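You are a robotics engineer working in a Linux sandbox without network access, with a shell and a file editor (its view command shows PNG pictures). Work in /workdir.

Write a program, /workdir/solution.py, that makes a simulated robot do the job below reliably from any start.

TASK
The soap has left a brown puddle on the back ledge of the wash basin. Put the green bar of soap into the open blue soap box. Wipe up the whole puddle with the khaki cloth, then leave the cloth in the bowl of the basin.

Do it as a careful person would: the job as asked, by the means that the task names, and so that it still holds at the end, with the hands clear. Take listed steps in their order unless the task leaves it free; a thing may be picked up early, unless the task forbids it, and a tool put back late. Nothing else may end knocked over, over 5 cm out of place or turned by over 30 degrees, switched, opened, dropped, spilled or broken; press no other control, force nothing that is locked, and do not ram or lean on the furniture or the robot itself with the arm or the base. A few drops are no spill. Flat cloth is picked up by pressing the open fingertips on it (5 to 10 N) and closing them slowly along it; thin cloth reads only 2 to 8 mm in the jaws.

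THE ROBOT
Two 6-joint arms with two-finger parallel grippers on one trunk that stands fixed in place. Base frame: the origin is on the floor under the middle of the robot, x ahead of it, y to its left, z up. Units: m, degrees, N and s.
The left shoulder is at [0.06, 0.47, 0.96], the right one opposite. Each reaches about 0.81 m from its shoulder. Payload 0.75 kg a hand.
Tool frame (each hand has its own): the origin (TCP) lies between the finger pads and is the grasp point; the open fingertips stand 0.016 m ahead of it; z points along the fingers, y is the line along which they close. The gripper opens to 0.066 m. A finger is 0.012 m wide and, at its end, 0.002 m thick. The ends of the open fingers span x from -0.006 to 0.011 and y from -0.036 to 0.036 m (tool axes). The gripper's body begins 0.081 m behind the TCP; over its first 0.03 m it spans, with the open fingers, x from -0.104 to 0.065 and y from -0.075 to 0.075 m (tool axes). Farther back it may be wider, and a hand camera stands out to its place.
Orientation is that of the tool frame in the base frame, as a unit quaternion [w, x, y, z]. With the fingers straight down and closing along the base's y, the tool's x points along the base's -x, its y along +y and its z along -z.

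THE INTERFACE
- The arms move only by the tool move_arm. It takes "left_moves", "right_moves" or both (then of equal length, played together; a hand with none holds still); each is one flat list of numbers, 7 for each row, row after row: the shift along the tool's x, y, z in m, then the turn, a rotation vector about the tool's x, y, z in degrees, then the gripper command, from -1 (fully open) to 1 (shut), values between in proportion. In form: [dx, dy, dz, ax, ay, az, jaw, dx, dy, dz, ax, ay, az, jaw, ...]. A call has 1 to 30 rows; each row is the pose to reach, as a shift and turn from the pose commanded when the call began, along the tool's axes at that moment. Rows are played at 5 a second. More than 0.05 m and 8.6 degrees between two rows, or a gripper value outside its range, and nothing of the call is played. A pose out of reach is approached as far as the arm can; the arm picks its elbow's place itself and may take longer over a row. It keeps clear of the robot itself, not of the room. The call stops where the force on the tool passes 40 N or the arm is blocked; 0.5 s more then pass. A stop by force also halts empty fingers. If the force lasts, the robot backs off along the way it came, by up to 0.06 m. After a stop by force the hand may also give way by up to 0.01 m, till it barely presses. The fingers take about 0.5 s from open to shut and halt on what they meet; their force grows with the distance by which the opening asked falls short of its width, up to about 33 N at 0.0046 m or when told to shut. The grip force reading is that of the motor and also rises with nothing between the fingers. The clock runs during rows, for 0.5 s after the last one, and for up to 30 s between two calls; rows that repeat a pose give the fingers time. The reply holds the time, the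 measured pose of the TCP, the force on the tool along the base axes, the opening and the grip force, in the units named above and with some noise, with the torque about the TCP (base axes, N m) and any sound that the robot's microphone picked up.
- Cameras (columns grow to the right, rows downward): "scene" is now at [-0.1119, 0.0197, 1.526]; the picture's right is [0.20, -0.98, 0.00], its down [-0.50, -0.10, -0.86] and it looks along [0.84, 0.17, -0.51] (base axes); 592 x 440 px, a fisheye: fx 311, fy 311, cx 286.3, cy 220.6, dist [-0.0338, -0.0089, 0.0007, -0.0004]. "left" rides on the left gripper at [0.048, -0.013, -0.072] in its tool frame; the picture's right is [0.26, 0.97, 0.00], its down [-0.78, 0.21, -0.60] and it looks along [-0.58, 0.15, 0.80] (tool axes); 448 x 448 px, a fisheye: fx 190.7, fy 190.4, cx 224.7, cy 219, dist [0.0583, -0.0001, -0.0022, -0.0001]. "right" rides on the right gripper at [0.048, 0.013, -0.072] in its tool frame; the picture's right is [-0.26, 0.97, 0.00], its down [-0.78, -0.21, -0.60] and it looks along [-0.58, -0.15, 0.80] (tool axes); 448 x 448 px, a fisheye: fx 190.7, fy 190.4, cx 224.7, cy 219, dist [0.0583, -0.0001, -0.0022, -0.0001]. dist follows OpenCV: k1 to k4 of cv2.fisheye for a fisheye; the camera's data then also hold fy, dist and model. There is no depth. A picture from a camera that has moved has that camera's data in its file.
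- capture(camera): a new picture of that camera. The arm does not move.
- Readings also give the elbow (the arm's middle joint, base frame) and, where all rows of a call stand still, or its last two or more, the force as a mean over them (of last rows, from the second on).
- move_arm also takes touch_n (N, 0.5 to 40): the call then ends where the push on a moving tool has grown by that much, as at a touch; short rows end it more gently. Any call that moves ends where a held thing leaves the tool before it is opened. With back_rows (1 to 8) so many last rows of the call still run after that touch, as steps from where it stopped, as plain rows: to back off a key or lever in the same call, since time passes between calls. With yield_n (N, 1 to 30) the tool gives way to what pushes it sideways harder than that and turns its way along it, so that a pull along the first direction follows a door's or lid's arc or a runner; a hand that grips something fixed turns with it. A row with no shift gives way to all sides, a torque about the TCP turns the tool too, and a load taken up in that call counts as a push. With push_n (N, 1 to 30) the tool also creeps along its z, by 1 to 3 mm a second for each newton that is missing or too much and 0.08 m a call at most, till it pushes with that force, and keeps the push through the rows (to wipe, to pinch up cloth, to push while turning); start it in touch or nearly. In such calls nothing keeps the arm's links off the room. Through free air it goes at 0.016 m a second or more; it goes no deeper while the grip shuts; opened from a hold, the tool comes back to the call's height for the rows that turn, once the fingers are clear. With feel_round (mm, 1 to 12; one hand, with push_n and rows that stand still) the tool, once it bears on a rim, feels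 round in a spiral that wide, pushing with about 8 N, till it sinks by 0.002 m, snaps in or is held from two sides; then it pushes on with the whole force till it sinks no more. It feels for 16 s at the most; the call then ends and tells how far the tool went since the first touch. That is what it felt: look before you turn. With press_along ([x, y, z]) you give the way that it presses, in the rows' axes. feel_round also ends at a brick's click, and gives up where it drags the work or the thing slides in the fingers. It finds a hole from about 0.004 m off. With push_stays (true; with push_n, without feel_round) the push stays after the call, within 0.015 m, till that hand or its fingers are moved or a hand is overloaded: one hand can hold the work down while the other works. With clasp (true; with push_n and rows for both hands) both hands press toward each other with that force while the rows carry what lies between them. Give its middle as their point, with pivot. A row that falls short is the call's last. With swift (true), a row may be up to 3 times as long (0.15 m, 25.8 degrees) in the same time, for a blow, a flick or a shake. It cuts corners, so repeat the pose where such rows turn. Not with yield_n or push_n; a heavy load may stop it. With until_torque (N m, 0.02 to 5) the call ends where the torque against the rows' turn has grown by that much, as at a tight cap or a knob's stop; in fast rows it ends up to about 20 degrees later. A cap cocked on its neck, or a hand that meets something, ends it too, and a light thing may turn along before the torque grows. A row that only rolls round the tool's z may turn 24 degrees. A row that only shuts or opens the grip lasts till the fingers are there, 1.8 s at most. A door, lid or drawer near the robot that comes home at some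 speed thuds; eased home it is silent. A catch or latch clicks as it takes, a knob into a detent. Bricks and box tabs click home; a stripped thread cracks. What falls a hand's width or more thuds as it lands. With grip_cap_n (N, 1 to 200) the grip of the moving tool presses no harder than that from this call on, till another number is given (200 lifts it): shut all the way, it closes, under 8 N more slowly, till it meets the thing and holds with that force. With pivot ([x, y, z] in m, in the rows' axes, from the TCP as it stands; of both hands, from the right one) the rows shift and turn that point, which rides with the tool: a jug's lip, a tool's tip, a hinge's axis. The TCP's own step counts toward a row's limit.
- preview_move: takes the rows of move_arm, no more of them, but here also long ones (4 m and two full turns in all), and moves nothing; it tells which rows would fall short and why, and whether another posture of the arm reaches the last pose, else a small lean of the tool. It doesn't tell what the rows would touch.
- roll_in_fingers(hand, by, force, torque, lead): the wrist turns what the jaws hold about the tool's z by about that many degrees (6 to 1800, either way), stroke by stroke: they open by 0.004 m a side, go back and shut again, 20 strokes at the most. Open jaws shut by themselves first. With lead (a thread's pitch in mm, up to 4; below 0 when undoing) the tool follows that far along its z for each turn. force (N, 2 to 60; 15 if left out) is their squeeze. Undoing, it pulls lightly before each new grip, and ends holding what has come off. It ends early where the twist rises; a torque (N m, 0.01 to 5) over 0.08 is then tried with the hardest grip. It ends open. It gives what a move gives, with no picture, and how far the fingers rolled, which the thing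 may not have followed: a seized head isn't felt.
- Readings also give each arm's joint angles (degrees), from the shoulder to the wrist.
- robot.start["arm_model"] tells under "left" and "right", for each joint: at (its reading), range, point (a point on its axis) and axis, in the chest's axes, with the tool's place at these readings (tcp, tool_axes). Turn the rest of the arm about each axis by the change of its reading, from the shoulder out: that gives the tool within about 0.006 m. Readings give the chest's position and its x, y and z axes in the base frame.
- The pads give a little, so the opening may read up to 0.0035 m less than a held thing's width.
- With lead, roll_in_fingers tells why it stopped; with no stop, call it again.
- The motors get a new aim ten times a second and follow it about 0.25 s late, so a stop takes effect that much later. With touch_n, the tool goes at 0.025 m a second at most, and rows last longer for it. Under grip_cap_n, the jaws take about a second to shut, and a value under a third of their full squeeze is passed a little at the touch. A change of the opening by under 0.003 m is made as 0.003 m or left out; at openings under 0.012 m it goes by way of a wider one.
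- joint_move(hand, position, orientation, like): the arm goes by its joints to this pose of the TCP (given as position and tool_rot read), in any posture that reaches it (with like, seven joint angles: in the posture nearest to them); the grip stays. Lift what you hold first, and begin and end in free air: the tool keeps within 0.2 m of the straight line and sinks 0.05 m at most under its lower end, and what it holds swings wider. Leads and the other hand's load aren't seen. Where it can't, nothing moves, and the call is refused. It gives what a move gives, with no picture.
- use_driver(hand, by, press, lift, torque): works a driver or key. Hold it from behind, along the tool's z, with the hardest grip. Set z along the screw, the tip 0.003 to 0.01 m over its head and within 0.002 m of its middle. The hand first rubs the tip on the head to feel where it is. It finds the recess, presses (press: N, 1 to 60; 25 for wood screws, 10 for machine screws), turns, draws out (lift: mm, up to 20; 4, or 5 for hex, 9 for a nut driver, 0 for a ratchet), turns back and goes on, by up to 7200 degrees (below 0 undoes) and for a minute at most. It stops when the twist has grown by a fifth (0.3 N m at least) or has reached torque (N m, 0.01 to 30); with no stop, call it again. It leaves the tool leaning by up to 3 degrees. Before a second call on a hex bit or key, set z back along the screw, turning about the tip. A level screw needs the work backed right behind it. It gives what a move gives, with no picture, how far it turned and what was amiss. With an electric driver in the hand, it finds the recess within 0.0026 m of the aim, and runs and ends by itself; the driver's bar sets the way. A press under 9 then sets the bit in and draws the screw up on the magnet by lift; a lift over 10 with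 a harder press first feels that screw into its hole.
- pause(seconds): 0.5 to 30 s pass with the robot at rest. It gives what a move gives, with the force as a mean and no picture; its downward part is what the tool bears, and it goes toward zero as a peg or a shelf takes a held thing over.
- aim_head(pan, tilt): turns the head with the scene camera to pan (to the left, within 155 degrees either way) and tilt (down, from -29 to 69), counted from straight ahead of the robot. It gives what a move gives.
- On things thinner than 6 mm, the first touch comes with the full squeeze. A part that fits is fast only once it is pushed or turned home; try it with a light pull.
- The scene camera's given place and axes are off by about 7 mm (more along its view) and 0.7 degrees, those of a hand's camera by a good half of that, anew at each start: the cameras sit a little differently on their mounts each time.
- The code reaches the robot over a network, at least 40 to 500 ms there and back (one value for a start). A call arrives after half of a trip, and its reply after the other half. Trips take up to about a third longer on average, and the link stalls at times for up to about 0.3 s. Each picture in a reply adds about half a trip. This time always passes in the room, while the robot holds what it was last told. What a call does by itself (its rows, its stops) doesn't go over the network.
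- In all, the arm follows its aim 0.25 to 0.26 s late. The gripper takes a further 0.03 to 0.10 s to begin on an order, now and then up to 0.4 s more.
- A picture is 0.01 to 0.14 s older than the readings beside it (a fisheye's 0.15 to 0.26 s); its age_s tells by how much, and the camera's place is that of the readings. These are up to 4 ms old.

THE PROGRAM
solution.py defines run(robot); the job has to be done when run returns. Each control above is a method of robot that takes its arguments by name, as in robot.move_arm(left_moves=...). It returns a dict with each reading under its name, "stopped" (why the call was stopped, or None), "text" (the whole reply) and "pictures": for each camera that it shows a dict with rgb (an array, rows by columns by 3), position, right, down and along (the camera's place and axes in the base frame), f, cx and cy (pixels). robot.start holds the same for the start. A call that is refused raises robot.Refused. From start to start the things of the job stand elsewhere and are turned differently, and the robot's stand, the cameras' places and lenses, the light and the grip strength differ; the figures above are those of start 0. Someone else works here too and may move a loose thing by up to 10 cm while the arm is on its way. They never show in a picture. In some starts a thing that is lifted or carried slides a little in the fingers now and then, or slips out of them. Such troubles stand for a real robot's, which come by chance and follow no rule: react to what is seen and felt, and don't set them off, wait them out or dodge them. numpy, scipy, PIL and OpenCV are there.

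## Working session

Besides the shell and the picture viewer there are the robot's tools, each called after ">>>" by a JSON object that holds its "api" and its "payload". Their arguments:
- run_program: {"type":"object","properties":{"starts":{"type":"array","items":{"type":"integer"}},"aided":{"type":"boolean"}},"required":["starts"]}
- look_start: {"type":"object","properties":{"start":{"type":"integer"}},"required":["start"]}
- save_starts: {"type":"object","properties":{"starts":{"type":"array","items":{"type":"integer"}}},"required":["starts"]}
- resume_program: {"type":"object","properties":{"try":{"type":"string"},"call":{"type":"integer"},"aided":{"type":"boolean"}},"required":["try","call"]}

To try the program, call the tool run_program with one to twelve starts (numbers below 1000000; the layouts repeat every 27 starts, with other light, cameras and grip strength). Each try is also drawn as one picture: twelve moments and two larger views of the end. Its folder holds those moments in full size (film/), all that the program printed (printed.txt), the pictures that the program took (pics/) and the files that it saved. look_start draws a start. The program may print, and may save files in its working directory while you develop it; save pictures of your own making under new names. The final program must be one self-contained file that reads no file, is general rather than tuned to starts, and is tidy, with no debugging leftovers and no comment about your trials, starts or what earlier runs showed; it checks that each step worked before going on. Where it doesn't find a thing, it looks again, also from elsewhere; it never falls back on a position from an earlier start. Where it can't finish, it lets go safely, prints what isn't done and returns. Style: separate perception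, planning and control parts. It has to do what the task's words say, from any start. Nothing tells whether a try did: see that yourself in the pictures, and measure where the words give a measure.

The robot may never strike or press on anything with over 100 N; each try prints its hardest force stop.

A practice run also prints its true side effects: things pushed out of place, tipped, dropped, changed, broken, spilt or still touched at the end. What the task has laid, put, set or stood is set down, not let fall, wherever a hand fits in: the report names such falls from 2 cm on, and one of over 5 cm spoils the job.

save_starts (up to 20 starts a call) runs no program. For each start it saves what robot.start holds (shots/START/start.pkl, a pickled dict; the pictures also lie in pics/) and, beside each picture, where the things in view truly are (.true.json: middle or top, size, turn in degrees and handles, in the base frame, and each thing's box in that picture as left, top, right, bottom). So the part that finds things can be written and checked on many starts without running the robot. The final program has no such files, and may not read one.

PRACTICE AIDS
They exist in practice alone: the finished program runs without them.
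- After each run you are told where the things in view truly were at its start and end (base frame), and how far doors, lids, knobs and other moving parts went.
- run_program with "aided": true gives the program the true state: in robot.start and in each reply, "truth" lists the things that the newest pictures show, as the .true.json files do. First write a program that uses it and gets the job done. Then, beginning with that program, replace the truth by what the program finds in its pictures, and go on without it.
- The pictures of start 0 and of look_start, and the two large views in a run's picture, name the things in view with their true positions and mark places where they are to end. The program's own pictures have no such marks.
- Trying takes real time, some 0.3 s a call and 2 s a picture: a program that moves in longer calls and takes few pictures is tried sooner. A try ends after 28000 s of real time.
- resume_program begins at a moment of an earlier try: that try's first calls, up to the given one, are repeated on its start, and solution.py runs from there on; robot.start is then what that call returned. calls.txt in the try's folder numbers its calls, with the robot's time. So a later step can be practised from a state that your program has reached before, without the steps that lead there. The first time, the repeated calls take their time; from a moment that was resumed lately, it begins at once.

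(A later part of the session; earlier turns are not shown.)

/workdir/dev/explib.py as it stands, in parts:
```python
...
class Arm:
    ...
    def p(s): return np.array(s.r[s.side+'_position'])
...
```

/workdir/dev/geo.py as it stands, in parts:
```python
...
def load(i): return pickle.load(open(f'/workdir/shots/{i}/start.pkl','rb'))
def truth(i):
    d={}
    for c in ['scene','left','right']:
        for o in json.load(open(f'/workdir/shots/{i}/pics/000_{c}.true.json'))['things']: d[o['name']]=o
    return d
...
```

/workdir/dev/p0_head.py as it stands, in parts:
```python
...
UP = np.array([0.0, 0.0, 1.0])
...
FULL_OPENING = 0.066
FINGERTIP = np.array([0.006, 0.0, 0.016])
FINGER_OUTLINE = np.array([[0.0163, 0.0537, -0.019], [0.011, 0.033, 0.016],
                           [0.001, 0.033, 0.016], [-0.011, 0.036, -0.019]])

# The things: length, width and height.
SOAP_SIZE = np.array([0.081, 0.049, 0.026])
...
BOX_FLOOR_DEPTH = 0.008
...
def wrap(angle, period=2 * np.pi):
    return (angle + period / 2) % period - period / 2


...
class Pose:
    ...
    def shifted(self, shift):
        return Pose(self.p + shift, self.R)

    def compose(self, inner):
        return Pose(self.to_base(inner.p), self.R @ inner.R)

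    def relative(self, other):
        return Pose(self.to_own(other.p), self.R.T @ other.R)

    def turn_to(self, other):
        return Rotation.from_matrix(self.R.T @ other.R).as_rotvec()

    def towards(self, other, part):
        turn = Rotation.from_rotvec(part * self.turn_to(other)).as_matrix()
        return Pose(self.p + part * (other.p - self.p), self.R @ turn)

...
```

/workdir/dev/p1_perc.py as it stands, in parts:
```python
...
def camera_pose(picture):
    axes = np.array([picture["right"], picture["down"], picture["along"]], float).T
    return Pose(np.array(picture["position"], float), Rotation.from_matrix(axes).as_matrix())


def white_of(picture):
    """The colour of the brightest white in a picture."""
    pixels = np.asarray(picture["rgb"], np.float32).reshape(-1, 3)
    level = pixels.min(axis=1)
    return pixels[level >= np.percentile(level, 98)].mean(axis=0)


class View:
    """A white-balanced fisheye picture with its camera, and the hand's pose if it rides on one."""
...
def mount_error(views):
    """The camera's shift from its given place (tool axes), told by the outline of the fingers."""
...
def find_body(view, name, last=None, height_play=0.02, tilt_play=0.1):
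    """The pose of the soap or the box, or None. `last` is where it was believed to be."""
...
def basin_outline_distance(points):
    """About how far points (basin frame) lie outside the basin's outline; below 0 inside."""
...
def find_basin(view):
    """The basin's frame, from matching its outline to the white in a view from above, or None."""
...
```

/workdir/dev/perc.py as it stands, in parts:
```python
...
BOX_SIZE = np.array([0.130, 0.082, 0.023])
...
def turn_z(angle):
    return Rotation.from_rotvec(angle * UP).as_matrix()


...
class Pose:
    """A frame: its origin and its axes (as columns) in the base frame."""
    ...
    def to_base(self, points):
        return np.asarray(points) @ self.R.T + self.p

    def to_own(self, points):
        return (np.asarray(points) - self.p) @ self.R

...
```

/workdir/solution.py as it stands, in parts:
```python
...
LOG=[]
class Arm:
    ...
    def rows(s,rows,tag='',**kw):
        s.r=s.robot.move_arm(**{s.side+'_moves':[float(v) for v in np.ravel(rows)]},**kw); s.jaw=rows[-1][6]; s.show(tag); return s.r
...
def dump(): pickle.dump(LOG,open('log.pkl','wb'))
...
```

View /workdir/start0/pics/000_scene.png

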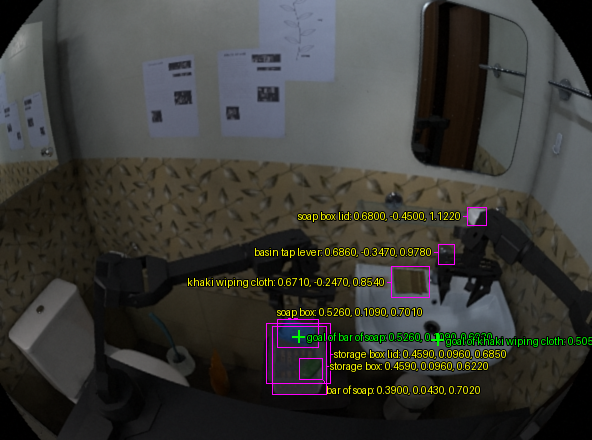

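View /workdir/start0/pics/000_left.png

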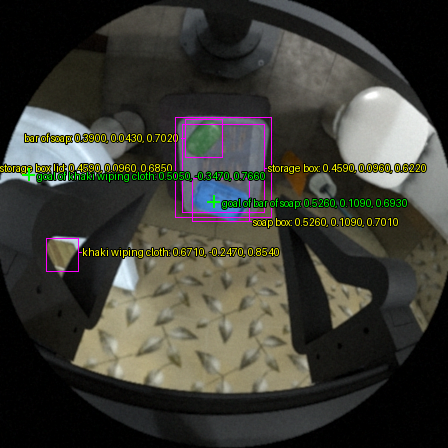

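```bash
cd /workdir; cat solution.py | tail -60; ls runs/*; cat shots/0/pics/000_left.true.json; python -c "
import pickle
s=pickle.load(open('shots/0/start.pkl','rb'))
print({k:v for k,v in s.items() if k not in('pictures','text')})"
```

```text
import numpy as np, pickle, time
from scipy.spatial.transform import Rotation as Rot
np.set_printoptions(precision=4,suppress=True,linewidth=200)
def tool(yaw,tilt=0,az=None):
    az=yaw if az is None else az
    a=np.radians(az)
    return Rot.from_rotvec(np.radians(tilt)*np.array([np.sin(a),-np.cos(a),0])).as_matrix()@Rot.from_euler('z',yaw,degrees=True).as_matrix()@np.diag([-1.,1,-1])
LOG=[]
class Arm:
    def __init__(s,robot,side,jaw=-1):
        s.robot=robot; s.side=side; s.r=robot.start; s.jaw=jaw
    @property
    def p(s): return np.array(s.r[s.side+'_position'])
    @property
    def R(s):
        w,x,y,z=s.r[s.side+'_tool_rot']; return Rot.from_quat([x,y,z,w]).as_matrix()
    def show(s,tag):
        r=s.r; k=s.side
        print(tag,'t',r['time'],'p',s.p,'z',s.R[:,2].round(3),'y',s.R[:,1].round(3),'F',r[k+'_contact_force'],'o',r[k+'_opening'],'g',r[k+'_grasp_force'],'q',r[k+'_joint angles'],'stop',(r['stopped'] or '')[:90])
        LOG.append((tag,{a:b for a,b in r.items() if a!='pictures'}))
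    def rows(s,rows,tag='',**kw):
        s.r=s.robot.move_arm(**{s.side+'_moves':[float(v) for v in np.ravel(rows)]},**kw); s.jaw=rows[-1][6]; s.show(tag); return s.r
    def by(s,d,rv=(0,0,0),step=0.03,ang=7,jaw=None,hold=0,tag='',**kw):
        d=np.array(d,float); rv=np.array(rv,float)
        n=int(max(1,np.ceil(np.linalg.norm(d)/step),np.ceil(np.linalg.norm(rv)/ang)))
        j=s.jaw if jaw is None else jaw
        rows=[[*(d*min(1,k/n)),*(rv*min(1,k/n)),j] for k in range(1,n+1+hold)]
        return s.rows(rows,tag,**kw)
    def shift(s,d,**kw): return s.by(s.R.T@np.array(d,float),**kw)
    def goto(s,p,R=None,**kw):
        R=s.R if R is None else R
        return s.by(s.R.T@(np.array(p)-s.p),Rot.from_matrix(s.R.T@R).as_rotvec(degrees=True),**kw)
    def cap(s,cam=None):
        r=s.robot.capture(camera=cam or s.side); LOG.append(('cap',{a:b for a,b in r.items() if a!='pictures'})); return r['pictures'][cam or s.side]
def dump(): pickle.dump(LOG,open('log.pkl','wb'))
def cloth(r):
    for o in r.get('truth',[]):
        if 'khaki' in o['name'] or 'pud' in o['name'] or 'spill' in o['name']: print('   ',{k:v for k,v in o.items() if k not in('box','own_corners','name')})
def run(robot):
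    rng=np.random.default_rng(1)
    A={s:Arm(robot,s) for s in('left','right')}
    cmd={s:[A[s].p,tool(0,0)] for s in A}
    data=[]
    def go(tg,hold=1):
        rows={}; n=1
        for s in A:
            p,R=cmd[s]; d=R.T@(tg[s][0]-p); rv=Rot.from_matrix(R.T@tg[s][1]).as_rotvec(degrees=True)
            rows[s]=(d,rv); n=max(n,int(np.ceil(np.linalg.norm(d)/0.02)),int(np.ceil(np.linalg.norm(rv)/6)))
        kw={s+'_moves':[float(v) for k in range(1,n+1+hold) for v in (*(rows[s][0]*min(1,k/n)),*(rows[s][1]*min(1,k/n)),-1)] for s in A}
        r=robot.move_arm(**kw)
        for s in A: cmd[s]=list(tg[s])
        data.append(({s:tg[s] for s in A},{a:b for a,b in r.items() if a not in('pictures','text')}))
        if r['stopped']: print(r['stopped'])
    for base in [{'left':(np.array([0.39,0.07,0.80]),tool(-60,0)),'right':(np.array([0.60,-0.2,0.94]),tool(20,35))},{'left':(np.array([0.51,0.1,0.80]),tool(-90,10,-38)),'right':(np.array([0.48,-0.3,0.9]),tool(40,8))}]:
        go(base); off=np.zeros(3)
        for i in range(36):
            d=np.zeros(3); d[rng.integers(3)]=rng.choice([-1,1])*rng.choice([0.004,0.01,0.02,0.04])
            off=np.clip(off+d,-0.025,0.025)
            go({s:(base[s][0]+off,base[s][1]) for s in A})
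    pickle.dump((data,robot.start['arm_model']),open('log.pkl','wb'))
runs/003_start0:
calls.txt
film
film.png
pics
printed.txt
solution.py

runs/004_start0:
calls.txt
film
film.png
log.pkl
pics
printed.txt
solution.py

runs/005_start2:
calls.txt
film
film.png
log.pkl
pics
printed.txt
solution.py

runs/006_start2:
calls.txt
film
film.png
log.pkl
pics
printed.txt
solution.py

runs/007_start2:
calls.txt
film
film.png
log.pkl
pics
printed.txt
solution.py

runs/008_start0:
calls.txt
film
film.png
log.pkl
pics
printed.txt
solution.py

runs/008_start4:
calls.txt
film
film.png
log.pkl
pics
printed.txt
solution.py
{"time_s": 0.0, "things": [{"name": "bar of soap", "centre": [0.39, 0.043, 0.702], "size": [0.081, 0.049, 0.026], "yaw": 152.0, "tilt": 12, "foot_top_z": [0.683, 0.721], "box": [185, 119, 222, 157]}, {"name": "blue soap box", "top": [0.526, 0.109, 0.693], "size": [0.104, 0.058], "yaw": -100.0}, {"name": "khaki wiping cloth", "centre": [0.671, -0.247, 0.854], "corners": [[0.735, -0.313, 0.855], [0.728, -0.192, 0.859], [0.608, -0.198, 0.858], [0.619, -0.31, 0.852]], "top_z": 0.863, "own_corners": [[0.607, -0.287, 0.854], [0.619, -0.31, 0.852], [0.625, -0.304, 0.858], [0.613, -0.285, 0.853]], "lies_open": 0.28, "box": [46, 238, 78, 271]}, {"name": "wash basin", "top": [0.505, -0.347, 0.766], "size": [0.22, 0.17], "yaw": -90.0}, {"name": "storage box lid", "centre": [0.459, 0.096, 0.685], "size": [0.184, 0.236, 0.014], "yaw": -79.0, "tilt": 0, "foot_top_z": [0.678, 0.691], "box": [175, 117, 271, 217]}, {"name": "basin tap lever", "centre": [0.686, -0.347, 0.978], "handles": [[0.634, -0.352, 0.983]], "moves": "turns", "axis": [0.0, 0.0, 1.0], "pivot": [0.69, -0.347, 0.971], "now": 0.0, "shut_open": [0.0, 90.0]}, {"name": "soap box", "centre": [0.526, 0.109, 0.701], "size":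 [0.13, 0.082, 0.023], "yaw": -100.0, "tilt": 2, "foot_top_z": [0.687, 0.716], "box": [192, 178, 249, 221]}, {"name": "soap box lid", "centre": [0.68, -0.45, 1.122], "size": [0.126, 0.078, 0.028], "yaw": -90.0, "tilt": 0, "foot_top_z": [1.108, 1.136]}, {"name": "storage box", "centre": [0.459, 0.096, 0.622], "size": [0.17, 0.222, 0.124], "yaw": -79.0, "tilt": 0, "foot_top_z": [0.56, 0.684], "box": [182, 124, 264, 212]}, {"name": "clothes peg", "centre": [0.417, 0.085, 0.569], "size": [0.072, 0.009, 0.01], "yaw": 13.0, "tilt": 2, "foot_top_z": [0.564, 0.575]}, {"name": "clothes peg", "centre": [0.424, 0.037, 0.569], "size": [0.072, 0.009, 0.01], "yaw": 9.0, "tilt": 2, "foot_top_z": [0.564, 0.575]}]}{'stopped': None, 'time': 0.0, 'left_position': [0.3437, 0.0839, 1.005], 'left_tool_rot': [-0.004, 0.002, 1.0, 0.004], 'left_contact_force': [-1.9, 0.5, -0.6], 'left_wrist_torque': [-0.05, 0.03, 0.0], 'left_opening': 0.066, 'left_grasp_force': 0.2, 'left_joint angles': [53.6, 25.1, 0.0, 65.2, 0.1, 90.4, 53.4], 'left_elbow': [0.1679, 0.3241, 1.206], 'right_position': [0.3571, -0.2689, 1.0826], 'right_tool_rot': [-0.004, -0.001, 1.0, -0.004], 'right_contact_force': [-0.1, 0.9, -0.5], 'right_wrist_torque': [0.01, -0.05, 0.0], 'right_opening': 0.066, 'right_grasp_force': 0.0, 'right_joint angles': [34.2, 0.5, 0.0, 85.1, -0.1, 95.1, 34.0], 'right_elbow': [0.111, -0.435, 1.259], 'chest position': [-0.0003, 0.0001, 0.96], 'chest axes': [[1.0, -0.0002, 0.0], [0.0002, 1.0, 0.0], [0.0, 0.0, 1.0]], 'head pan, tilt': [11.7, 30.9], 'arm_model': {'left': {'at': [53.63, 25.14, 0.0, 65.16, 0.13, 90.4, 53.42], 'range': [[-175.0, 175.0], [-104.0, 70.0], [0.0, 0.0], [2.0, 178.0], [-175.0, 175.0], [-105.0, 126.0], [-175.0, 175.0]], 'point': [[0.06, 0.47, -0.048], [0.06, 0.47, 0.0], [0.06, 0.47, 0.0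], [0.1675, 0.324, 0.2463], [0.2862, 0.1629, 0.2453], [0.3455, 0.0824, 0.2447], [0.3445, 0.0833, 0.14]], 'axis': [[0.0, 0.0, -1.0], [0.8052, 0.593, 0.0], [0.0, 0.0, 0.0], [0.8052, 0.593, 0.0], [-0.593, 0.8052, 0.0052], [0.8052, 0.593, -0.0023], [0.0091, -0.0084, 0.9999]], 'slides': [False, False, False, False, False, False, False], 'tcp': [0.3437, 0.0841, 0.045], 'tool_axes': [[-1.0, 0.0028, 0.0083], [0.0029, 1.0, 0.0084], [-0.0083, 0.0084, -0.9999]]}, 'right': {'at': [34.19, 0.5, 0.0, 85.14, -0.09, 95.1, 34.03], 'range': [[-175.0, 175.0], [-104.0, 70.0], [0.0, 0.0], [2.0, 178.0], [-175.0, 175.0], [-105.0, 126.0], [-175.0, 175.0]], 'point': [[0.06, -0.47, -0.0481], [0.06, -0.47, 0.0], [0.06, -0.47, 0.0], [0.1114, -0.4351, 0.2995], [0.2764, -0.323, 0.3147], [0.3588, -0.267, 0.3223], [0.3578, -0.2679, 0.2176]], 'axis': [[0.0, 0.0, 1.0], [-0.562, 0.8272, 0.0], [0.0, 0.0, 0.0], [-0.562, 0.8272, 0.0], [0.8248, 0.5603, 0.0761], [-0.5619, 0.8272, -0.0015], [-0.0098, -0.0085, -0.9999]], 'slides': [False, False, False, False, False, False, False], 'tcp': [0.357, -0.2687, 0.1226], 'tool_axes': [[-1.0, -0.0018, 0.0091], [-0.0019, 1.0, -0.0085], [-0.009, -0.0085, -0.9999]]}}}
```

```bash
cd /workdir/dev; cat > lay.py <<'E'
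import geo, numpy as np
from perc import *
for i in range(27):
    T=geo.truth(i); s=T['bar of soap']; b=T['soap box']; l=T['storage box lid']; w=T['wash basin']
    S=Pose(np.array(s['centre']),turn_z(np.radians(s['yaw']))); B=Pose(np.array(b['centre']),turn_z(np.radians(b['yaw']))); L=Pose(np.array(l['centre']),turn_z(np.radians(l['yaw'])))
    f=B.to_own(S.to_base([[0,0.036,0],[0,-0.036,0]]))
    q=np.abs(f[:,:2])-(BOX_SIZE[:2]/2-0.022); d=np.linalg.norm(np.maximum(q,0),axis=1)+np.minimum(q.max(1),0)-0.022
    print(i,'soap',s['centre'],s['yaw'],s['tilt'],'box',b['centre'],b['yaw'],b['tilt'],'lid',l['centre'][:2],l['yaw'],'basin',w['top'][:2],'finger gap',(d*1000).round(),'soap on lid',L.to_own(S.p)[:2].round(3),'r',np.hypot(*(B.p[:2]-[0.06,0.47])).round(3))
E
python lay.py; cat ../runs/007_start2/printed.txt | cut -c1-260; cat ../runs/007_start2/calls.txt | cut -c1-200
```

```text
0 soap [0.39, 0.043, 0.702] 152.0 12 box [0.526, 0.109, 0.701] -100.0 2 lid [0.459, 0.096] -79.0 basin [0.505, -0.347] finger gap [118.  71.] soap on lid [ 0.039 -0.078] r 0.589
1 soap [0.36, 0.059, 0.701] 89.0 0 box [0.474, 0.093, 0.699] -76.0 0 lid [0.409, 0.096] -79.0 basin [0.455, -0.347] finger gap [113.  43.] soap on lid [ 0.027 -0.055] r 0.56
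2 soap [0.382, 0.085, 0.701] 118.0 0 box [0.527, 0.125, 0.701] -89.0 3 lid [0.459, 0.096] -79.0 basin [0.505, -0.347] finger gap [137.  73.] soap on lid [-0.004 -0.078] r 0.581
3 soap [0.387, 0.057, 0.701] 76.0 12 box [0.515, 0.11, 0.701] -105.0 2 lid [0.459, 0.096] -78.0 basin [0.505, -0.347] finger gap [112.  46.] soap on lid [ 0.023 -0.079] r 0.58
4 soap [0.376, 0.067, 0.702] -100.0 2 box [0.502, 0.115, 0.701] 35.0 2 lid [0.459, 0.096] -79.0 basin [0.505, -0.347] finger gap [40. 98.] soap on lid [ 0.013 -0.087] r 0.567
5 soap [0.32, 0.11, 0.701] 97.0 4 box [0.449, 0.09, 0.699] -91.0 0 lid [0.409, 0.096] -78.0 basin [0.455, -0.347] finger gap [124.  53.] soap on lid [-0.032 -0.084] r 0.544
6 soap [0.399, 0.033, 0.702] -54.0 3 box [0.517, 0.094, 0.699] 88.0 0 lid [0.459, 0.096] -78.0 basin [0.505, -0.347] finger gap [ 46. 111.] soap on lid [ 0.049 -0.072] r 0.592
7 soap [0.431, 0.081, 0.701] -118.0 0 box [0.511, 0.109, 0.699] 91.0 0 lid [0.459, 0.096] -79.0 basin [0.505, -0.347] finger gap [ 8. 71.] soap on lid [ 0.009 -0.03 ] r 0.578
8 soap [0.373, 0.093, 0.701] 100.0 5 box [0.485, 0.09, 0.699] 147.0 0 lid [0.459, 0.096] -79.0 basin [0.505, -0.347] finger gap [80.  8.] soap on lid [-0.013 -0.085] r 0.57
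9 soap [0.402, 0.049, 0.701] 29.0 11 box [0.527, 0.111, 0.701] -82.0 3 lid [0.459, 0.096] -79.0 basin [0.505, -0.347] finger gap [104.  84.] soap on lid [ 0.035 -0.065] r 0.589
10 soap [0.383, 0.114, 0.702] 9.0 2 box [0.499, 0.115, 0.699] 84.0 0 lid [0.459, 0.096] -78.0 basin [0.505, -0.347] finger gap [84. 65.] soap on lid [-0.033 -0.071] r 0.565
11 soap [0.397, 0.019, 0.703] -83.0 5 box [0.5, 0.109, 0.699] 57.0 0 lid [0.459, 0.096] -79.0 basin [0.505, -0.347] finger gap [43. 99.] soap on lid [ 0.064 -0.076] r 0.569
12 soap [0.386, 0.067, 0.703] -180.0 4 box [0.509, 0.108, 0.701] 5.0 2 lid [0.459, 0.096] -79.0 basin [0.505, -0.347] finger gap [76. 58.] soap on lid [ 0.015 -0.077] r 0.577
13 soap [0.388, 0.066, 0.701] 96.0 0 box [0.507, 0.087, 0.701] -179.0 2 lid [0.459, 0.046] -79.0 basin [0.505, -0.397] finger gap [90. 18.] soap on lid [-0.033 -0.066] r 0.589
14 soap [0.375, 0.086, 0.701] 90.0 12 box [0.507, 0.089, 0.699] 63.0 0 lid [0.459, 0.096] -79.0 basin [0.505, -0.347] finger gap [112.  43.] soap on lid [-0.006 -0.084] r 0.587
15 soap [0.332, 0.097, 0.702] -179.0 4 box [0.463, 0.079, 0.701] -10.0 2 lid [0.409, 0.096] -79.0 basin [0.455, -0.347] finger gap [63. 75.] soap on lid [-0.016 -0.075] r 0.562
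16 soap [0.33, 0.037, 0.701] -79.0 1 box [0.468, 0.123, 0.701] -86.0 3 lid [0.409, 0.096] -79.0 basin [0.455, -0.347] finger gap [ 71. 143.] soap on lid [ 0.043 -0.089] r 0.536
17 soap [0.383, 0.06, 0.701] -89.0 0 box [0.493, 0.102, 0.699] -57.0 0 lid [0.459, 0.096] -79.0 basin [0.505, -0.347] finger gap [ 44. 105.] soap on lid [ 0.021 -0.081] r 0.568
18 soap [0.418, 0.121, 0.701] -153.0 0 box [0.52, 0.1, 0.699] -90.0 0 lid [0.459, 0.096] -79.0 basin [0.505, -0.347] finger gap [45. 78.] soap on lid [-0.032 -0.035] r 0.59
19 soap [0.418, 0.057, 0.701] 73.0 0 box [0.526, 0.123, 0.701] 93.0 3 lid [0.459, 0.096] -79.0 basin [0.505, -0.347] finger gap [104.  44.] soap on lid [ 0.03  -0.048] r 0.581
20 soap [0.328, 0.13, 0.702] 118.0 3 box [0.462, 0.091, 0.699] 118.0 0 lid [0.409, 0.096] -79.0 basin [0.455, -0.347] finger gap [107.  49.] soap on lid [-0.049 -0.073] r 0.552
21 soap [0.376, 0.124, 0.702] 178.0 4 box [0.495, 0.108, 0.699] 8.0 0 lid [0.459, 0.096] -78.0 basin [0.505, -0.347] finger gap [57. 60.] soap on lid [-0.045 -0.075] r 0.566
22 soap [0.418, 0.127, 0.701] 13.0 0 box [0.52, 0.1, 0.699] -90.0 0 lid [0.459, 0.096] -79.0 basin [0.505, -0.347] finger gap [71. 53.] soap on lid [-0.038 -0.034] r 0.59
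23 soap [0.383, 0.123, 0.702] 18.0 2 box [0.502, 0.093, 0.699] -91.0 0 lid [0.459, 0.096] -78.0 basin [0.505, -0.347] finger gap [92. 67.] soap on lid [-0.042 -0.069] r 0.581
24 soap [0.364, 0.116, 0.701] -122.0 0 box [0.469, 0.1, 0.699] -90.0 0 lid [0.409, 0.096] -79.0 basin [0.455, -0.347] finger gap [33. 95.] soap on lid [-0.028 -0.04 ] r 0.552
25 soap [0.404, 0.033, 0.701] 36.0 1 box [0.51, 0.107, 0.699] -104.0 0 lid [0.459, 0.096] -79.0 basin [0.505, -0.347] finger gap [77. 65.] soap on lid [ 0.051 -0.066] r 0.578
26 soap [0.336, 0.093, 0.702] 5.0 3 box [0.452, 0.12, 0.699] 107.0 0 lid [0.409, 0.096] -78.0 basin [0.455, -0.347] finger gap [70. 85.] soap on lid [-0.012 -0.072] r 0.526
L away t 59.0 p [0.4549 0.1472 0.9889] z [ 0.25  -0.218 -0.943] y [ 0.648  0.761 -0.004] F [14.7, -13.0, 0.9] o 0.0661 g 0.0 q [39.0, 17.8, 0.0, 81.9, 0.8, 61.1, -1.7] stop 
down t 60.7 p [ 0.6561 -0.2049  0.8938] z [ 0.575  0.209 -0.791] y [-0.341  0.94   0.   ] F [-21.1, -10.8, 1.5] o 0.005 g 33.0 q [24.9, 42.1, 0.0, 65.5, -5.1, 35.0, 8.0] stop 
press t 62.3 p [ 0.6589 -0.203   0.8865] z [ 0.58   0.214 -0.786] y [-0.345  0.939  0.002] F [-6.0, -3.3, 4.0] o 0.005 g 33.1 q [24.9, 43.0, 0.0, 65.5, -5.4, 33.5, 8.3] stop 
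wipe t 65.3 p [ 0.6676 -0.098   0.8713] z [ 0.609  0.216 -0.763] y [-0.337  0.941 -0.002] F [-23.3, -19.8, 8.1] o 0.005 g 33.2 q [34.1, 59.7, 0.0, 37.3, -13.2, 44.4, 20.4] stop 
wipe back t 68.3 p [ 0.663  -0.1888  0.8713] z [ 0.604  0.236 -0.761] y [-0.355  0.935  0.008] F [19.8, 14.0, 10.7] o 0.005 g 33.2 q [25.9, 45.4, 0.0, 65.2, -6.0, 29.3, 9.4] stop 
lift t 70.4 p [ 0.6575 -0.2009  0.8863] z [ 0.55   0.199 -0.811] y [-0.346  0.938 -0.004] F [-4.5, -0.9, -8.6] o 0.005 g 32.9 q [25.2, 44.1, 0.0, 62.5, -5.0, 37.9, 7.8] stop 
back t 71.6 p [ 0.6578 -0.2223  0.9014] z [ 0.556  0.205 -0.806] y [-0.346  0.938  0.   ] F [27.3, 12.5, -1.3] o 0.005 g 33.3 q [23.0, 40.9, 0.0, 65.6, -2.7, 37.4, 4.4] stop 
    {'centre': [0.672, -0.22, 0.875], 'corners': [[0.741, -0.219, 0.852], [0.723, -0.173, 0.874], [0.618, -0.213, 0.864], [0.611, -0.268, 0.885]], 'top_z': 0.911, 'lies_open': 0.15}
down t 73.7 p [ 0.6576 -0.2064  0.8926] z [ 0.574  0.212 -0.791] y [-0.343  0.939  0.004] F [-21.5, -11.1, 0.5] o 0.005 g 32.7 q [24.6, 42.2, 0.0, 65.5, -4.6, 34.7, 7.6] stop 
press t 75.4 p [ 0.6609 -0.204   0.8858] z [ 0.583  0.215 -0.783] y [-0.341  0.94   0.004] F [-0.4, 0.0, 4.8] o 0.005 g 32.8 q [24.7, 43.2, 0.0, 65.3, -5.0, 33.2, 8.0] stop 
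wipe t 78.7 p [ 0.6694 -0.0995  0.8711] z [ 0.611  0.22  -0.76 ] y [-0.337  0.942  0.002] F [-23.6, -19.5, 8.0] o 0.005 g 33.0 q [33.8, 59.7, 0.0, 37.3, -13.0, 44.1, 20.3] stop 
wipe back t 81.8 p [ 0.6641 -0.1909  0.8712] z [ 0.604  0.237 -0.761] y [-0.354  0.935  0.01 ] F [20.6, 13.7, 10.1] o 0.005 g 32.8 q [25.6, 45.3, 0.0, 65.3, -5.6, 29.1, 9.0] stop 
wipe t 85.0 p [ 0.672  -0.1     0.8712] z [ 0.612  0.222 -0.759] y [-0.337  0.941  0.003] F [-22.7, -18.9, 9.8] o 0.005 g 33.0 q [33.6, 60.4, 0.0, 36.1, -12.9, 44.4, 20.0] stop 
wipe back t 88.2 p [ 0.6662 -0.1899  0.8712] z [ 0.604  0.238 -0.761] y [-0.356  0.935  0.01 ] F [20.2, 14.0, 10.2] o 0.005 g 32.2 q [25.6, 45.8, 0.0, 64.3, -5.4, 29.7, 8.7] stop 
lift t 90.2 p [ 0.6601 -0.2033  0.8863] z [ 0.55   0.202 -0.811] y [-0.344  0.939  0.001] F [-4.7, -1.6, -9.1] o 0.005 g 33.6 q [24.8, 44.4, 0.0, 62.0, -4.4, 38.0, 7.2] stop 
back t 91.2 p [ 0.6577 -0.2188  0.9038] z [ 0.556  0.205 -0.805] y [-0.345  0.939  0.001] F [25.9, 13.0, -1.2] o 0.005 g 33.7 q [23.4, 41.0, 0.0, 65.0, -3.0, 37.7, 5.0] stop 
    {'centre': [0.673, -0.218, 0.877], 'corners': [[0.741, -0.214, 0.852], [0.723, -0.171, 0.875], [0.618, -0.209, 0.867], [0.613, -0.267, 0.889]], 'top_z': 0.912, 'lies_open': 0.16}
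lift t 93.5 p [ 0.6529 -0.2219  0.94  ] z [ 0.537  0.198 -0.82 ] y [-0.345  0.939  0.001] F [-13.3, -4.7, -15.7] o 0.005 g 32.7 q [23.3, 38.5, 0.0, 61.8, -2.4, 44.9, 4.2] stop 
over bowl t 95.9 p [ 0.5285 -0.269   0.9433] z [ 0.268  0.14  -0.953] y [-0.494  0.87  -0.01 ] F [18.5, 8.1, -0.3] o 0.0049 g 33.3 q [22.6, 20.7, 0.0, 85.8, 1.9, 55.9, -8.0] stop 
    {'centre': [0.531, -0.27, 0.911], 'corners': [[0.591, -0.25, 0.897], [0.576, -0.226, 0.886], [0.464, -0.307, 0.893], [0.481, -0.319, 0.945]], 'top_z': 0.963, 'lies_open': 0.12}
in bowl t 99.1 p [ 0.4967 -0.3182  0.8372] z [ 0.13   0.102 -0.986] y [-0.642  0.766 -0.005] F [5.8, 2.2, 6.0] o 0.0049 g 32.6 q [17.8, 25.8, 0.0, 98.6, 4.5, 46.8, -25.0] stop 
    {'centre': [0.496, -0.32, 0.806], 'corners': [[0.549, -0.292, 0.782], [0.529, -0.269, 0.773], [0.446, -0.331, 0.819], [0.45, -0.379, 0.794]], 'top_z': 0.861, 'lies_open': 0.12}
press t 103.2 p [ 0.4969 -0.3187  0.8209] z [ 0.126  0.101 -0.987] y [-0.646  0.763 -0.004] F [5.0, 2.7, 6.3] o 0.0049 g 32.7 q [17.7, 27.7, 0.0, 99.2, 4.7, 44.6, -25.8] stop 
    {'centre': [0.496, -0.32, 0.792], 'corners': [[0.549, -0.297, 0.767], [0.532, -0.265, 0.769], [0.432, -0.363, 0.782], [0.462, -0.376, 0.831]], 'top_z': 0.845, 'lies_open': 0.13}
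open t 106.4 p [ 0.4969 -0.3187  0.8209] z [ 0.126  0.101 -0.987] y [-0.644  0.765 -0.004] F [-4.7, -1.5, 0.4] o 0.0499 g 0.1 q [17.7, 27.7, 0.0, 99.2, 4.8, 44.5, -25.6] stop 
up t 108.6 p [ 0.4649 -0.3259  0.9308] z [ 0.077  0.081 -0.994] y [-0.648  0.762  0.012] F [-2.8, -1.5, -9.9] o 0.0499 g 0.1 q [18.2, 14.0, 0.0, 97.0, 3.3, 63.5, -23.5] stop 
    {'centre': [0.494, -0.332, 0.776], 'corners': [[0.561, -0.367, 0.765], [0.538, -0.275, 0.776], [0.426, -0.343, 0.791], [0.456, -0.408, 0.775]], 'top_z': 0.801, 'lies_open': 0.2}
1 1.3 s aim_head
2 4.3 s move_arm
3 6.8 s move_arm
4 8.2 s move_arm
5 9.3 s move_arm
6 9.6 s capture
7 10.1 s capture
8 12.2 s move_arm
9 12.6 s capture
10 13.1 s capture
11 15.2 s move_arm
12 25.9 s move_arm
13 26.2 s capture
14 26.7 s capture
15 29.1 s move_arm
16 29.5 s capture
17 29.9 s capture
18 31.4 s pause
19 31.8 s preview_move
20 32.3 s preview_move
21 33.8 s move_arm
22 35.2 s move_arm
23 35.6 s capture
24 36.1 s capture
25 38.6 s move_arm
26 39.0 s capture
27 39.4 s capture
28 41.0 s move_arm
29 43.4 s move_arm
30 43.7 s capture
31 44.1 s capture
32 46.7 s move_arm
33 47.0 s capture
34 47.4 s capture
35 51.4 s move_arm
36 51.8 s capture
37 52.2 s capture
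38 54.6 s move_arm
39 54.9 s capture
40 55.4 s capture
41 56.8 s pause
42 59.0 s move_arm
43 60.7 s move_arm
44 62.3 s move_arm
45 65.3 s move_arm
46 68.3 s move_arm
47 70.4 s move_arm
48 71.6 s move_arm
49 72.0 s capture
50 73.7 s move_arm
51 75.4 s move_arm
52 78.7 s move_arm
53 81.8 s move_arm
54 85.0 s move_arm
55 88.2 s move_arm
56 90.2 s move_arm
57 91.2 s move_arm
58 91.5 s capture
59 93.5 s move_arm
60 95.9 s move_arm
61 96.2 s capture
62 96.7 s capture
63 99.1 s move_arm
64 99.4 s capture
65 99.8 s capture
66 103.2 s move_arm
67 103.5 s capture
68 106.4 s move_arm
69 108.6 s move_arm
70 108.9 s capture
71 109.4 s capture
```

```bash
cd /workdir/dev; cat > p2_plan.py <<'E'


# ======================================================================================
# Planning
# ======================================================================================

class Kinematics:
    """One arm's joints, from the model that the robot gives."""

    def __init__(self, start, side):
        model = start["arm_model"][side]
        chest = Pose(np.array(start["chest position"]), np.array(start["chest axes"]).T)
        self.at, self.limits = np.radians(model["at"]), np.radians(model["range"])
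        self.points, self.axes = chest.to_base(model["point"]), model["axis"] @ chest.R.T
        tool_axes = Rotation.from_matrix(chest.R @ np.transpose(model["tool_axes"])).as_matrix()
        self.tool = Pose(chest.to_base(model["tcp"]), tool_axes)
        self.easy = self.limits + np.radians([[10, -10], [10, -5], [0, 0], [24, -10],
                                              [120, -120], [120, -10], [15, -15]])

    def forward(self, joints):
        """The tool's pose and its Jacobian."""
        link, points, axes = Pose(np.zeros(3), np.eye(3)), [], []
        turns = Rotation.from_rotvec(self.axes * (joints - self.at)[:, None]).as_matrix()
        for point, axis, turn in zip(self.points, self.axes, turns):
            points.append(link.to_base(point))
            axes.append(link.R @ axis)
            link = link.compose(Pose(point - turn @ point, turn))
        tool = link.compose(self.tool)
        return tool, np.vstack([np.cross(axes, tool.p - np.array(points)).T, np.transpose(axes)])

    def inverse(self, pose, joints):
        """The joints for a pose, sought from given ones, and whether they reach it."""
        weights = np.array([1.0, 1.0, 1.0, 0.2, 0.2, 0.2])
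        for _ in range(40):
            tool, jacobian = self.forward(joints)
            error = weights * np.concatenate([pose.p - tool.p, tool.R @ tool.turn_to(pose)])
            if np.linalg.norm(error) < 5e-5:
                return joints, True
            jacobian = weights[:, None] * jacobian
            step = jacobian.T @ np.linalg.solve(jacobian @ jacobian.T + 5e-5 * np.eye(6), error)
            joints = np.clip(joints + step * min(1.0, 0.5 / np.abs(step).max()), *self.limits.T)
        return joints, False

    def reaches(self, pose, joints):
        """Whether the arm gets there with room to spare in every joint."""
        joints, found = self.inverse(pose, joints)
        return found and np.all((self.easy[:, 0] <= joints) & (joints <= self.easy[:, 1]))

    def outward(self, point):
        """The level direction from the shoulder to a point."""
        way = (point - self.points[0]) * [1, 1, 0]
        return way / np.linalg.norm(way)

    def least_lean(self, point, yaw, joints, lean=np.zeros(3)):
        """`lean` with as little added away from the shoulder as it takes to reach the point."""
        for more in np.radians(np.arange(0.0, 46.0, 3.0)):
            total = lean + more * self.outward(point)
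            if self.reaches(hand_pose(point, yaw, total), joints):
                return total
        return None


def hand_pose(point, yaw, lean=np.zeros(3)):
    """Fingers down, closing across the direction `yaw`, their tips swung by the angle `lean`."""
    swing = Rotation.from_rotvec(np.cross(lean, UP)).as_matrix()
    return Pose(np.asarray(point, float), swing @ turn_z(yaw) @ np.diag([-1.0, 1.0, -1.0]))


def basin_gap(hand, basin):
    """How far the gripper's body stays from the basin, seen from above."""
    body = basin.to_own(hand.to_base(GRIPPER_BODY))
    return np.maximum(basin_outline_distance(body), body[:, 2]).min()


def finger_gap(hand, box):
    """How far the open fingers stay from the soap box, seen from above."""
    fingers = [[x, side * 0.042, 0.006] for x in (-0.006, 0.011) for side in (1, -1)]
    corner = 0.022
    beyond = np.abs(box.to_own(hand.to_base(fingers))[:, :2]) - (BOX_SIZE[:2] / 2 - corner)
    gaps = np.linalg.norm(np.maximum(beyond, 0.0), axis=1) + np.minimum(beyond.max(axis=1), 0.0)
    return gaps.min() - corner


def soap_seat(box):
    """Where the soap's middle is when it lies in the box."""
    return box.p + UP * (SOAP_SIZE[2] / 2 - BOX_FLOOR_DEPTH)


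def soap_hand(point, yaw, lean):
    """The hand's pose for holding the soap with its middle at a point."""
    axes = hand_pose(point, yaw, lean).R
    return Pose(point - axes @ SOAP_IN_HAND, axes)


def plan_soap_grasp(kinematics, joints, soap, box, basin):
    """The best pose for taking the soap, and the hand's yaw at the box, or None.

    The hand already leans along the soap as far as it must at the box, so the soap lands level.
    """
    best, least = None, np.inf
    for drop_yaw in (box.yaw, box.yaw + np.pi):
        for yaw in (soap.yaw, soap.yaw + np.pi):
            over_soap, _ = kinematics.inverse(hand_pose(soap.p + 0.1 * UP, yaw), joints)
            drop_lean = kinematics.least_lean(soap_seat(box), drop_yaw, over_soap)
            if drop_lean is None:
                continue
            along = turn_z(yaw)[:, 0] * (drop_lean @ turn_z(drop_yaw)[:, 0])
            for part in (1.0, 0.0):
                lean = kinematics.least_lean(soap.p, yaw, joints, part * along)
                if lean is None:
                    continue
                grasp = soap_hand(soap.p, yaw, lean)
                drop = soap_hand(soap_seat(box), drop_yaw, drop_lean)
                turned = np.linalg.norm(turn_z(drop_yaw - yaw) @ lean - drop_lean)
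                cost = (2 * turned + 3 * abs(lean @ turn_z(yaw)[:, 1]) + np.linalg.norm(lean)
                        + 0.2 * abs(wrap(drop_yaw - yaw))
                        + 60 * sum(max(0.0, 0.04 - basin_gap(hand, basin)) for hand in (grasp, drop)))
                if cost < least:
                    best, least = (yaw, lean, drop_yaw), cost
    return best
E
python - <<'E'
import re
s=open('p0_head.py').read()
s=s.replace('''FINGERTIP = np.array([0.006, 0.0, 0.016])
''','''FINGERTIP = np.array([0.006, 0.0, 0.016])
GRIPPER_BODY = np.array([[x, y, z] for x in (-0.11, -0.05, 0.0, 0.07) for y in (-0.075, 0.0, 0.075)
                         for z in (-0.08, -0.14)])
SOAP_IN_HAND = np.array([0.005, 0.0, 0.008])
''')
open('p0_head.py','w').write(s)
E
cat > p3_arm.py <<'E'


# ======================================================================================
# Control
# ======================================================================================

class Arm:
    """Moves one hand to given readings, making up for the sag and friction of its joints.

    A joint rests where its command is SAG off, give or take PLAY against the way it last went.
    """
    SAG = np.radians([0.0, -0.7, 0.0, 0.0, 0.0, -0.7, 0.17])
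    PLAY = np.radians([0.15, 1.05, 0.0, 0.37, 0.07, 0.18, 0.16])

    def __init__(self, robot, side):
        self.robot, self.side = robot, side
        self.kinematics = Kinematics(robot.start, side)
        self.joints, self.slack, self.jaw = self.kinematics.at, np.zeros(7), -1.0
        self.read(robot.start)

    def read(self, reply):
        w, x, y, z = reply[self.side + "_tool_rot"]
        self.pose = Pose(np.array(reply[self.side + "_position"], float),
                         Rotation.from_quat([x, y, z, w]).as_matrix())
        self.joints, _ = self.kinematics.inverse(self.pose, np.radians(reply[self.side + "_joint angles"]))
        self.opening, self.stopped = reply[self.side + "_opening"], reply["stopped"]

    def command(self, joints, slack):
        return self.kinematics.forward(joints + self.SAG + slack)[0]

    def play(self, rows, **options):
        """Plays rows of (pose relative to the present command, jaw)."""
        numbers = [float(number) for pose, jaw in rows for number in
                   (*pose.p, *Rotation.from_matrix(pose.R).as_rotvec(degrees=True), jaw)]
        self.jaw = rows[-1][1]
        self.read(self.robot.move_arm(**{self.side + "_moves": numbers}, **options))

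    def travel(self, goal, step):
        """One straight move, or as much of it as fits in a call."""
        start, joints, slack = self.pose, self.joints, self.slack
        commands = [self.command(joints, slack)]
        count = steps_between(start, goal, step, step * 4.5)
        for k in range(1, count + 1):
            reached, _ = self.kinematics.inverse(start.towards(goal, k / count), joints)
            slack = np.clip(slack + 20 * (reached - joints), -self.PLAY, self.PLAY)
            joints, last, command = reached, commands[-1], self.command(reached, slack)
            parts = steps_between(last, command, max(step * 1.5, 0.015), 0.14)
            commands += [last.towards(command, (j + 1) / parts) for j in range(parts)]
            if len(commands) > 24:
                break
        self.slack = slack
        self.play([(commands[0].relative(pose), self.jaw) for pose in commands[1:30] + commands[-1:]])

    def move(self, goal, within=0.004, step=0.025):
        """Goes to a pose; tells whether the hand got there."""
        for _ in range(5):
            self.travel(goal, step)
            if self.stopped:
                return False
            off, turn = np.linalg.norm(goal.p - self.pose.p), np.linalg.norm(self.pose.turn_to(goal))
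            if off < within and turn < 0.04:
                return True
        return off < within + 0.006

    def set_opening(self, opening, rows=4, **options):
        """Moves the fingers evenly over so many rows, then gives them time."""
        jaws = np.linspace(self.jaw, 1 - 2 * np.clip(opening / FULL_OPENING, 0, 1), rows + 1)
        self.play([(STILL, jaw) for jaw in (*jaws[1:], jaws[-1], jaws[-1])], **options)


STILL = Pose(np.zeros(3), np.eye(3))


def steps_between(start, goal, length, angle):
    return int(np.ceil(max(np.linalg.norm(goal.p - start.p) / length,
                           np.linalg.norm(start.turn_to(goal)) / angle, 1e-6)))
E
cat > x1.py <<'E'


import pickle
np.set_printoptions(precision=4,suppress=True,linewidth=200)
def run(robot):
    L=Arm(robot,'left'); LOG=[]
    white=white_of(robot.start['pictures']['left'])
    mount=L.pose.relative(camera_pose(robot.start['pictures']['left']))
    def truth(r,n):
        for o in r.get('truth',[]):
            if o['name']==n: return o
    def look(tag):
        r=robot.capture(camera='left'); pic=r['pictures']['left']; cam=camera_pose(pic)
        R=cam.R@mount.R.T; tool=Pose(cam.p-R@mount.p,R)
        LOG.append((tag,pic,(tool.p,tool.R),L.opening,r.get('truth'),white))
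        print(tag,'tool',tool.p,'vs',L.pose.p,'open',L.opening,L.stopped)
        for n in('bar of soap','soap box'):
            o=truth(r,n)
            if o: print('    ',n,o['centre'],o['yaw'],o['tilt'])
        return View(pic,white,tool=tool,opening=L.opening)
    def go(tag,goal,**kw):
        ok=L.move(goal,**kw); print(tag,ok,'err',(L.pose.p-goal.p)*1000,np.degrees(goal.turn_to(L.pose)).round(1),'q',np.degrees(L.joints).round(0),L.stopped)
    op=Arm.play
    def play(self,rows,**kw):
        op(self,rows,**kw); print('      play',len(rows),self.pose.p)
    Arm.play=play
    pic=robot.start['pictures']['scene']; basin=find_basin(View(pic,white_of(pic)))
    v=View(robot.start['pictures']['left'],white,tool=L.pose)
    soap,box=find_body(v,'soap'),find_body(v,'box'); print(soap.p,box.p)
    yaw,lean,dyaw=plan_soap_grasp(L.kinematics,L.joints,soap,box,basin); print(np.degrees([yaw,dyaw]),np.degrees(lean))
    go('look',hand_pose((soap.p+box.p)/2*[1,1,0]+UP*0.83,yaw))
    v=look('look'); views=[v]; m=mount_error(views); print('mount',m*1000)
    def cal(v): v.camera=v.camera.shifted(v.tool.R@m); return v
    cal(v); soap,box=find_body(v,'soap'),find_body(v,'box'); print(soap.p,box.p)
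    yaw,lean,dyaw=plan_soap_grasp(L.kinematics,L.joints,soap,box,basin); print(np.degrees([yaw,dyaw]),np.degrees(lean))
    for h in(0.06,0.03):
        yaw=yaw+wrap(soap.yaw-yaw,np.pi)
        go('hover',soap_hand(soap.p+UP*h,yaw,lean),within=0.002)
        v=cal(look('hover')); soap=find_body(v,'soap',soap) or soap; b=find_body(v,'box',box); print(soap.p,np.degrees(soap.yaw),b and b.p); box=b or box
    yaw=yaw+wrap(soap.yaw-yaw,np.pi)
    go('down',soap_hand(soap.p,yaw,lean),within=0.002,step=0.01)
    v=cal(look('down')); s=find_body(v,'soap',soap); print('in hand',s and v.tool.to_own(s.p))
    L.set_opening(0.0,8)
    v=cal(look('shut')); s=find_body(v,'soap',soap); print('in hand',s and v.tool.to_own(s.p))
    go('lift',L.pose.shifted(0.045*UP),step=0.012)
    v=cal(look('lift')); s=find_body(v,'soap',soap.shifted(0.045*UP)); print('in hand',s and v.tool.to_own(s.p))
    dl=L.kinematics.least_lean(soap_seat(box),dyaw,L.joints); print(np.degrees(dl))
    for h in(0.045,0.025,0.0):
        dyaw=dyaw+wrap(box.yaw-dyaw,np.pi)
        go('carry',soap_hand(soap_seat(box)+UP*h,dyaw,dl),within=0.002,step=0.015)
        v=cal(look('over')); b=find_body(v,'box',box,0.005,0.04); s=find_body(v,'soap',Pose(v.tool.to_base(SOAP_IN_HAND),turn_z(dyaw))); print('box',b and b.p,'in hand',s and v.tool.to_own(s.p)); box=b or box
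    L.set_opening(L.opening+0.012,4)
    look('open')
    go('up',L.pose.shifted(0.07*UP),step=0.012)
    look('up')
    pickle.dump(LOG,open('log.pkl','wb'))
E
cat p0_head.py p1_perc.py p2_plan.py p3_arm.py > perc.py; cat perc.py x1.py > ../solution.py; python -c "import perc"
```

```text
(no output)
```

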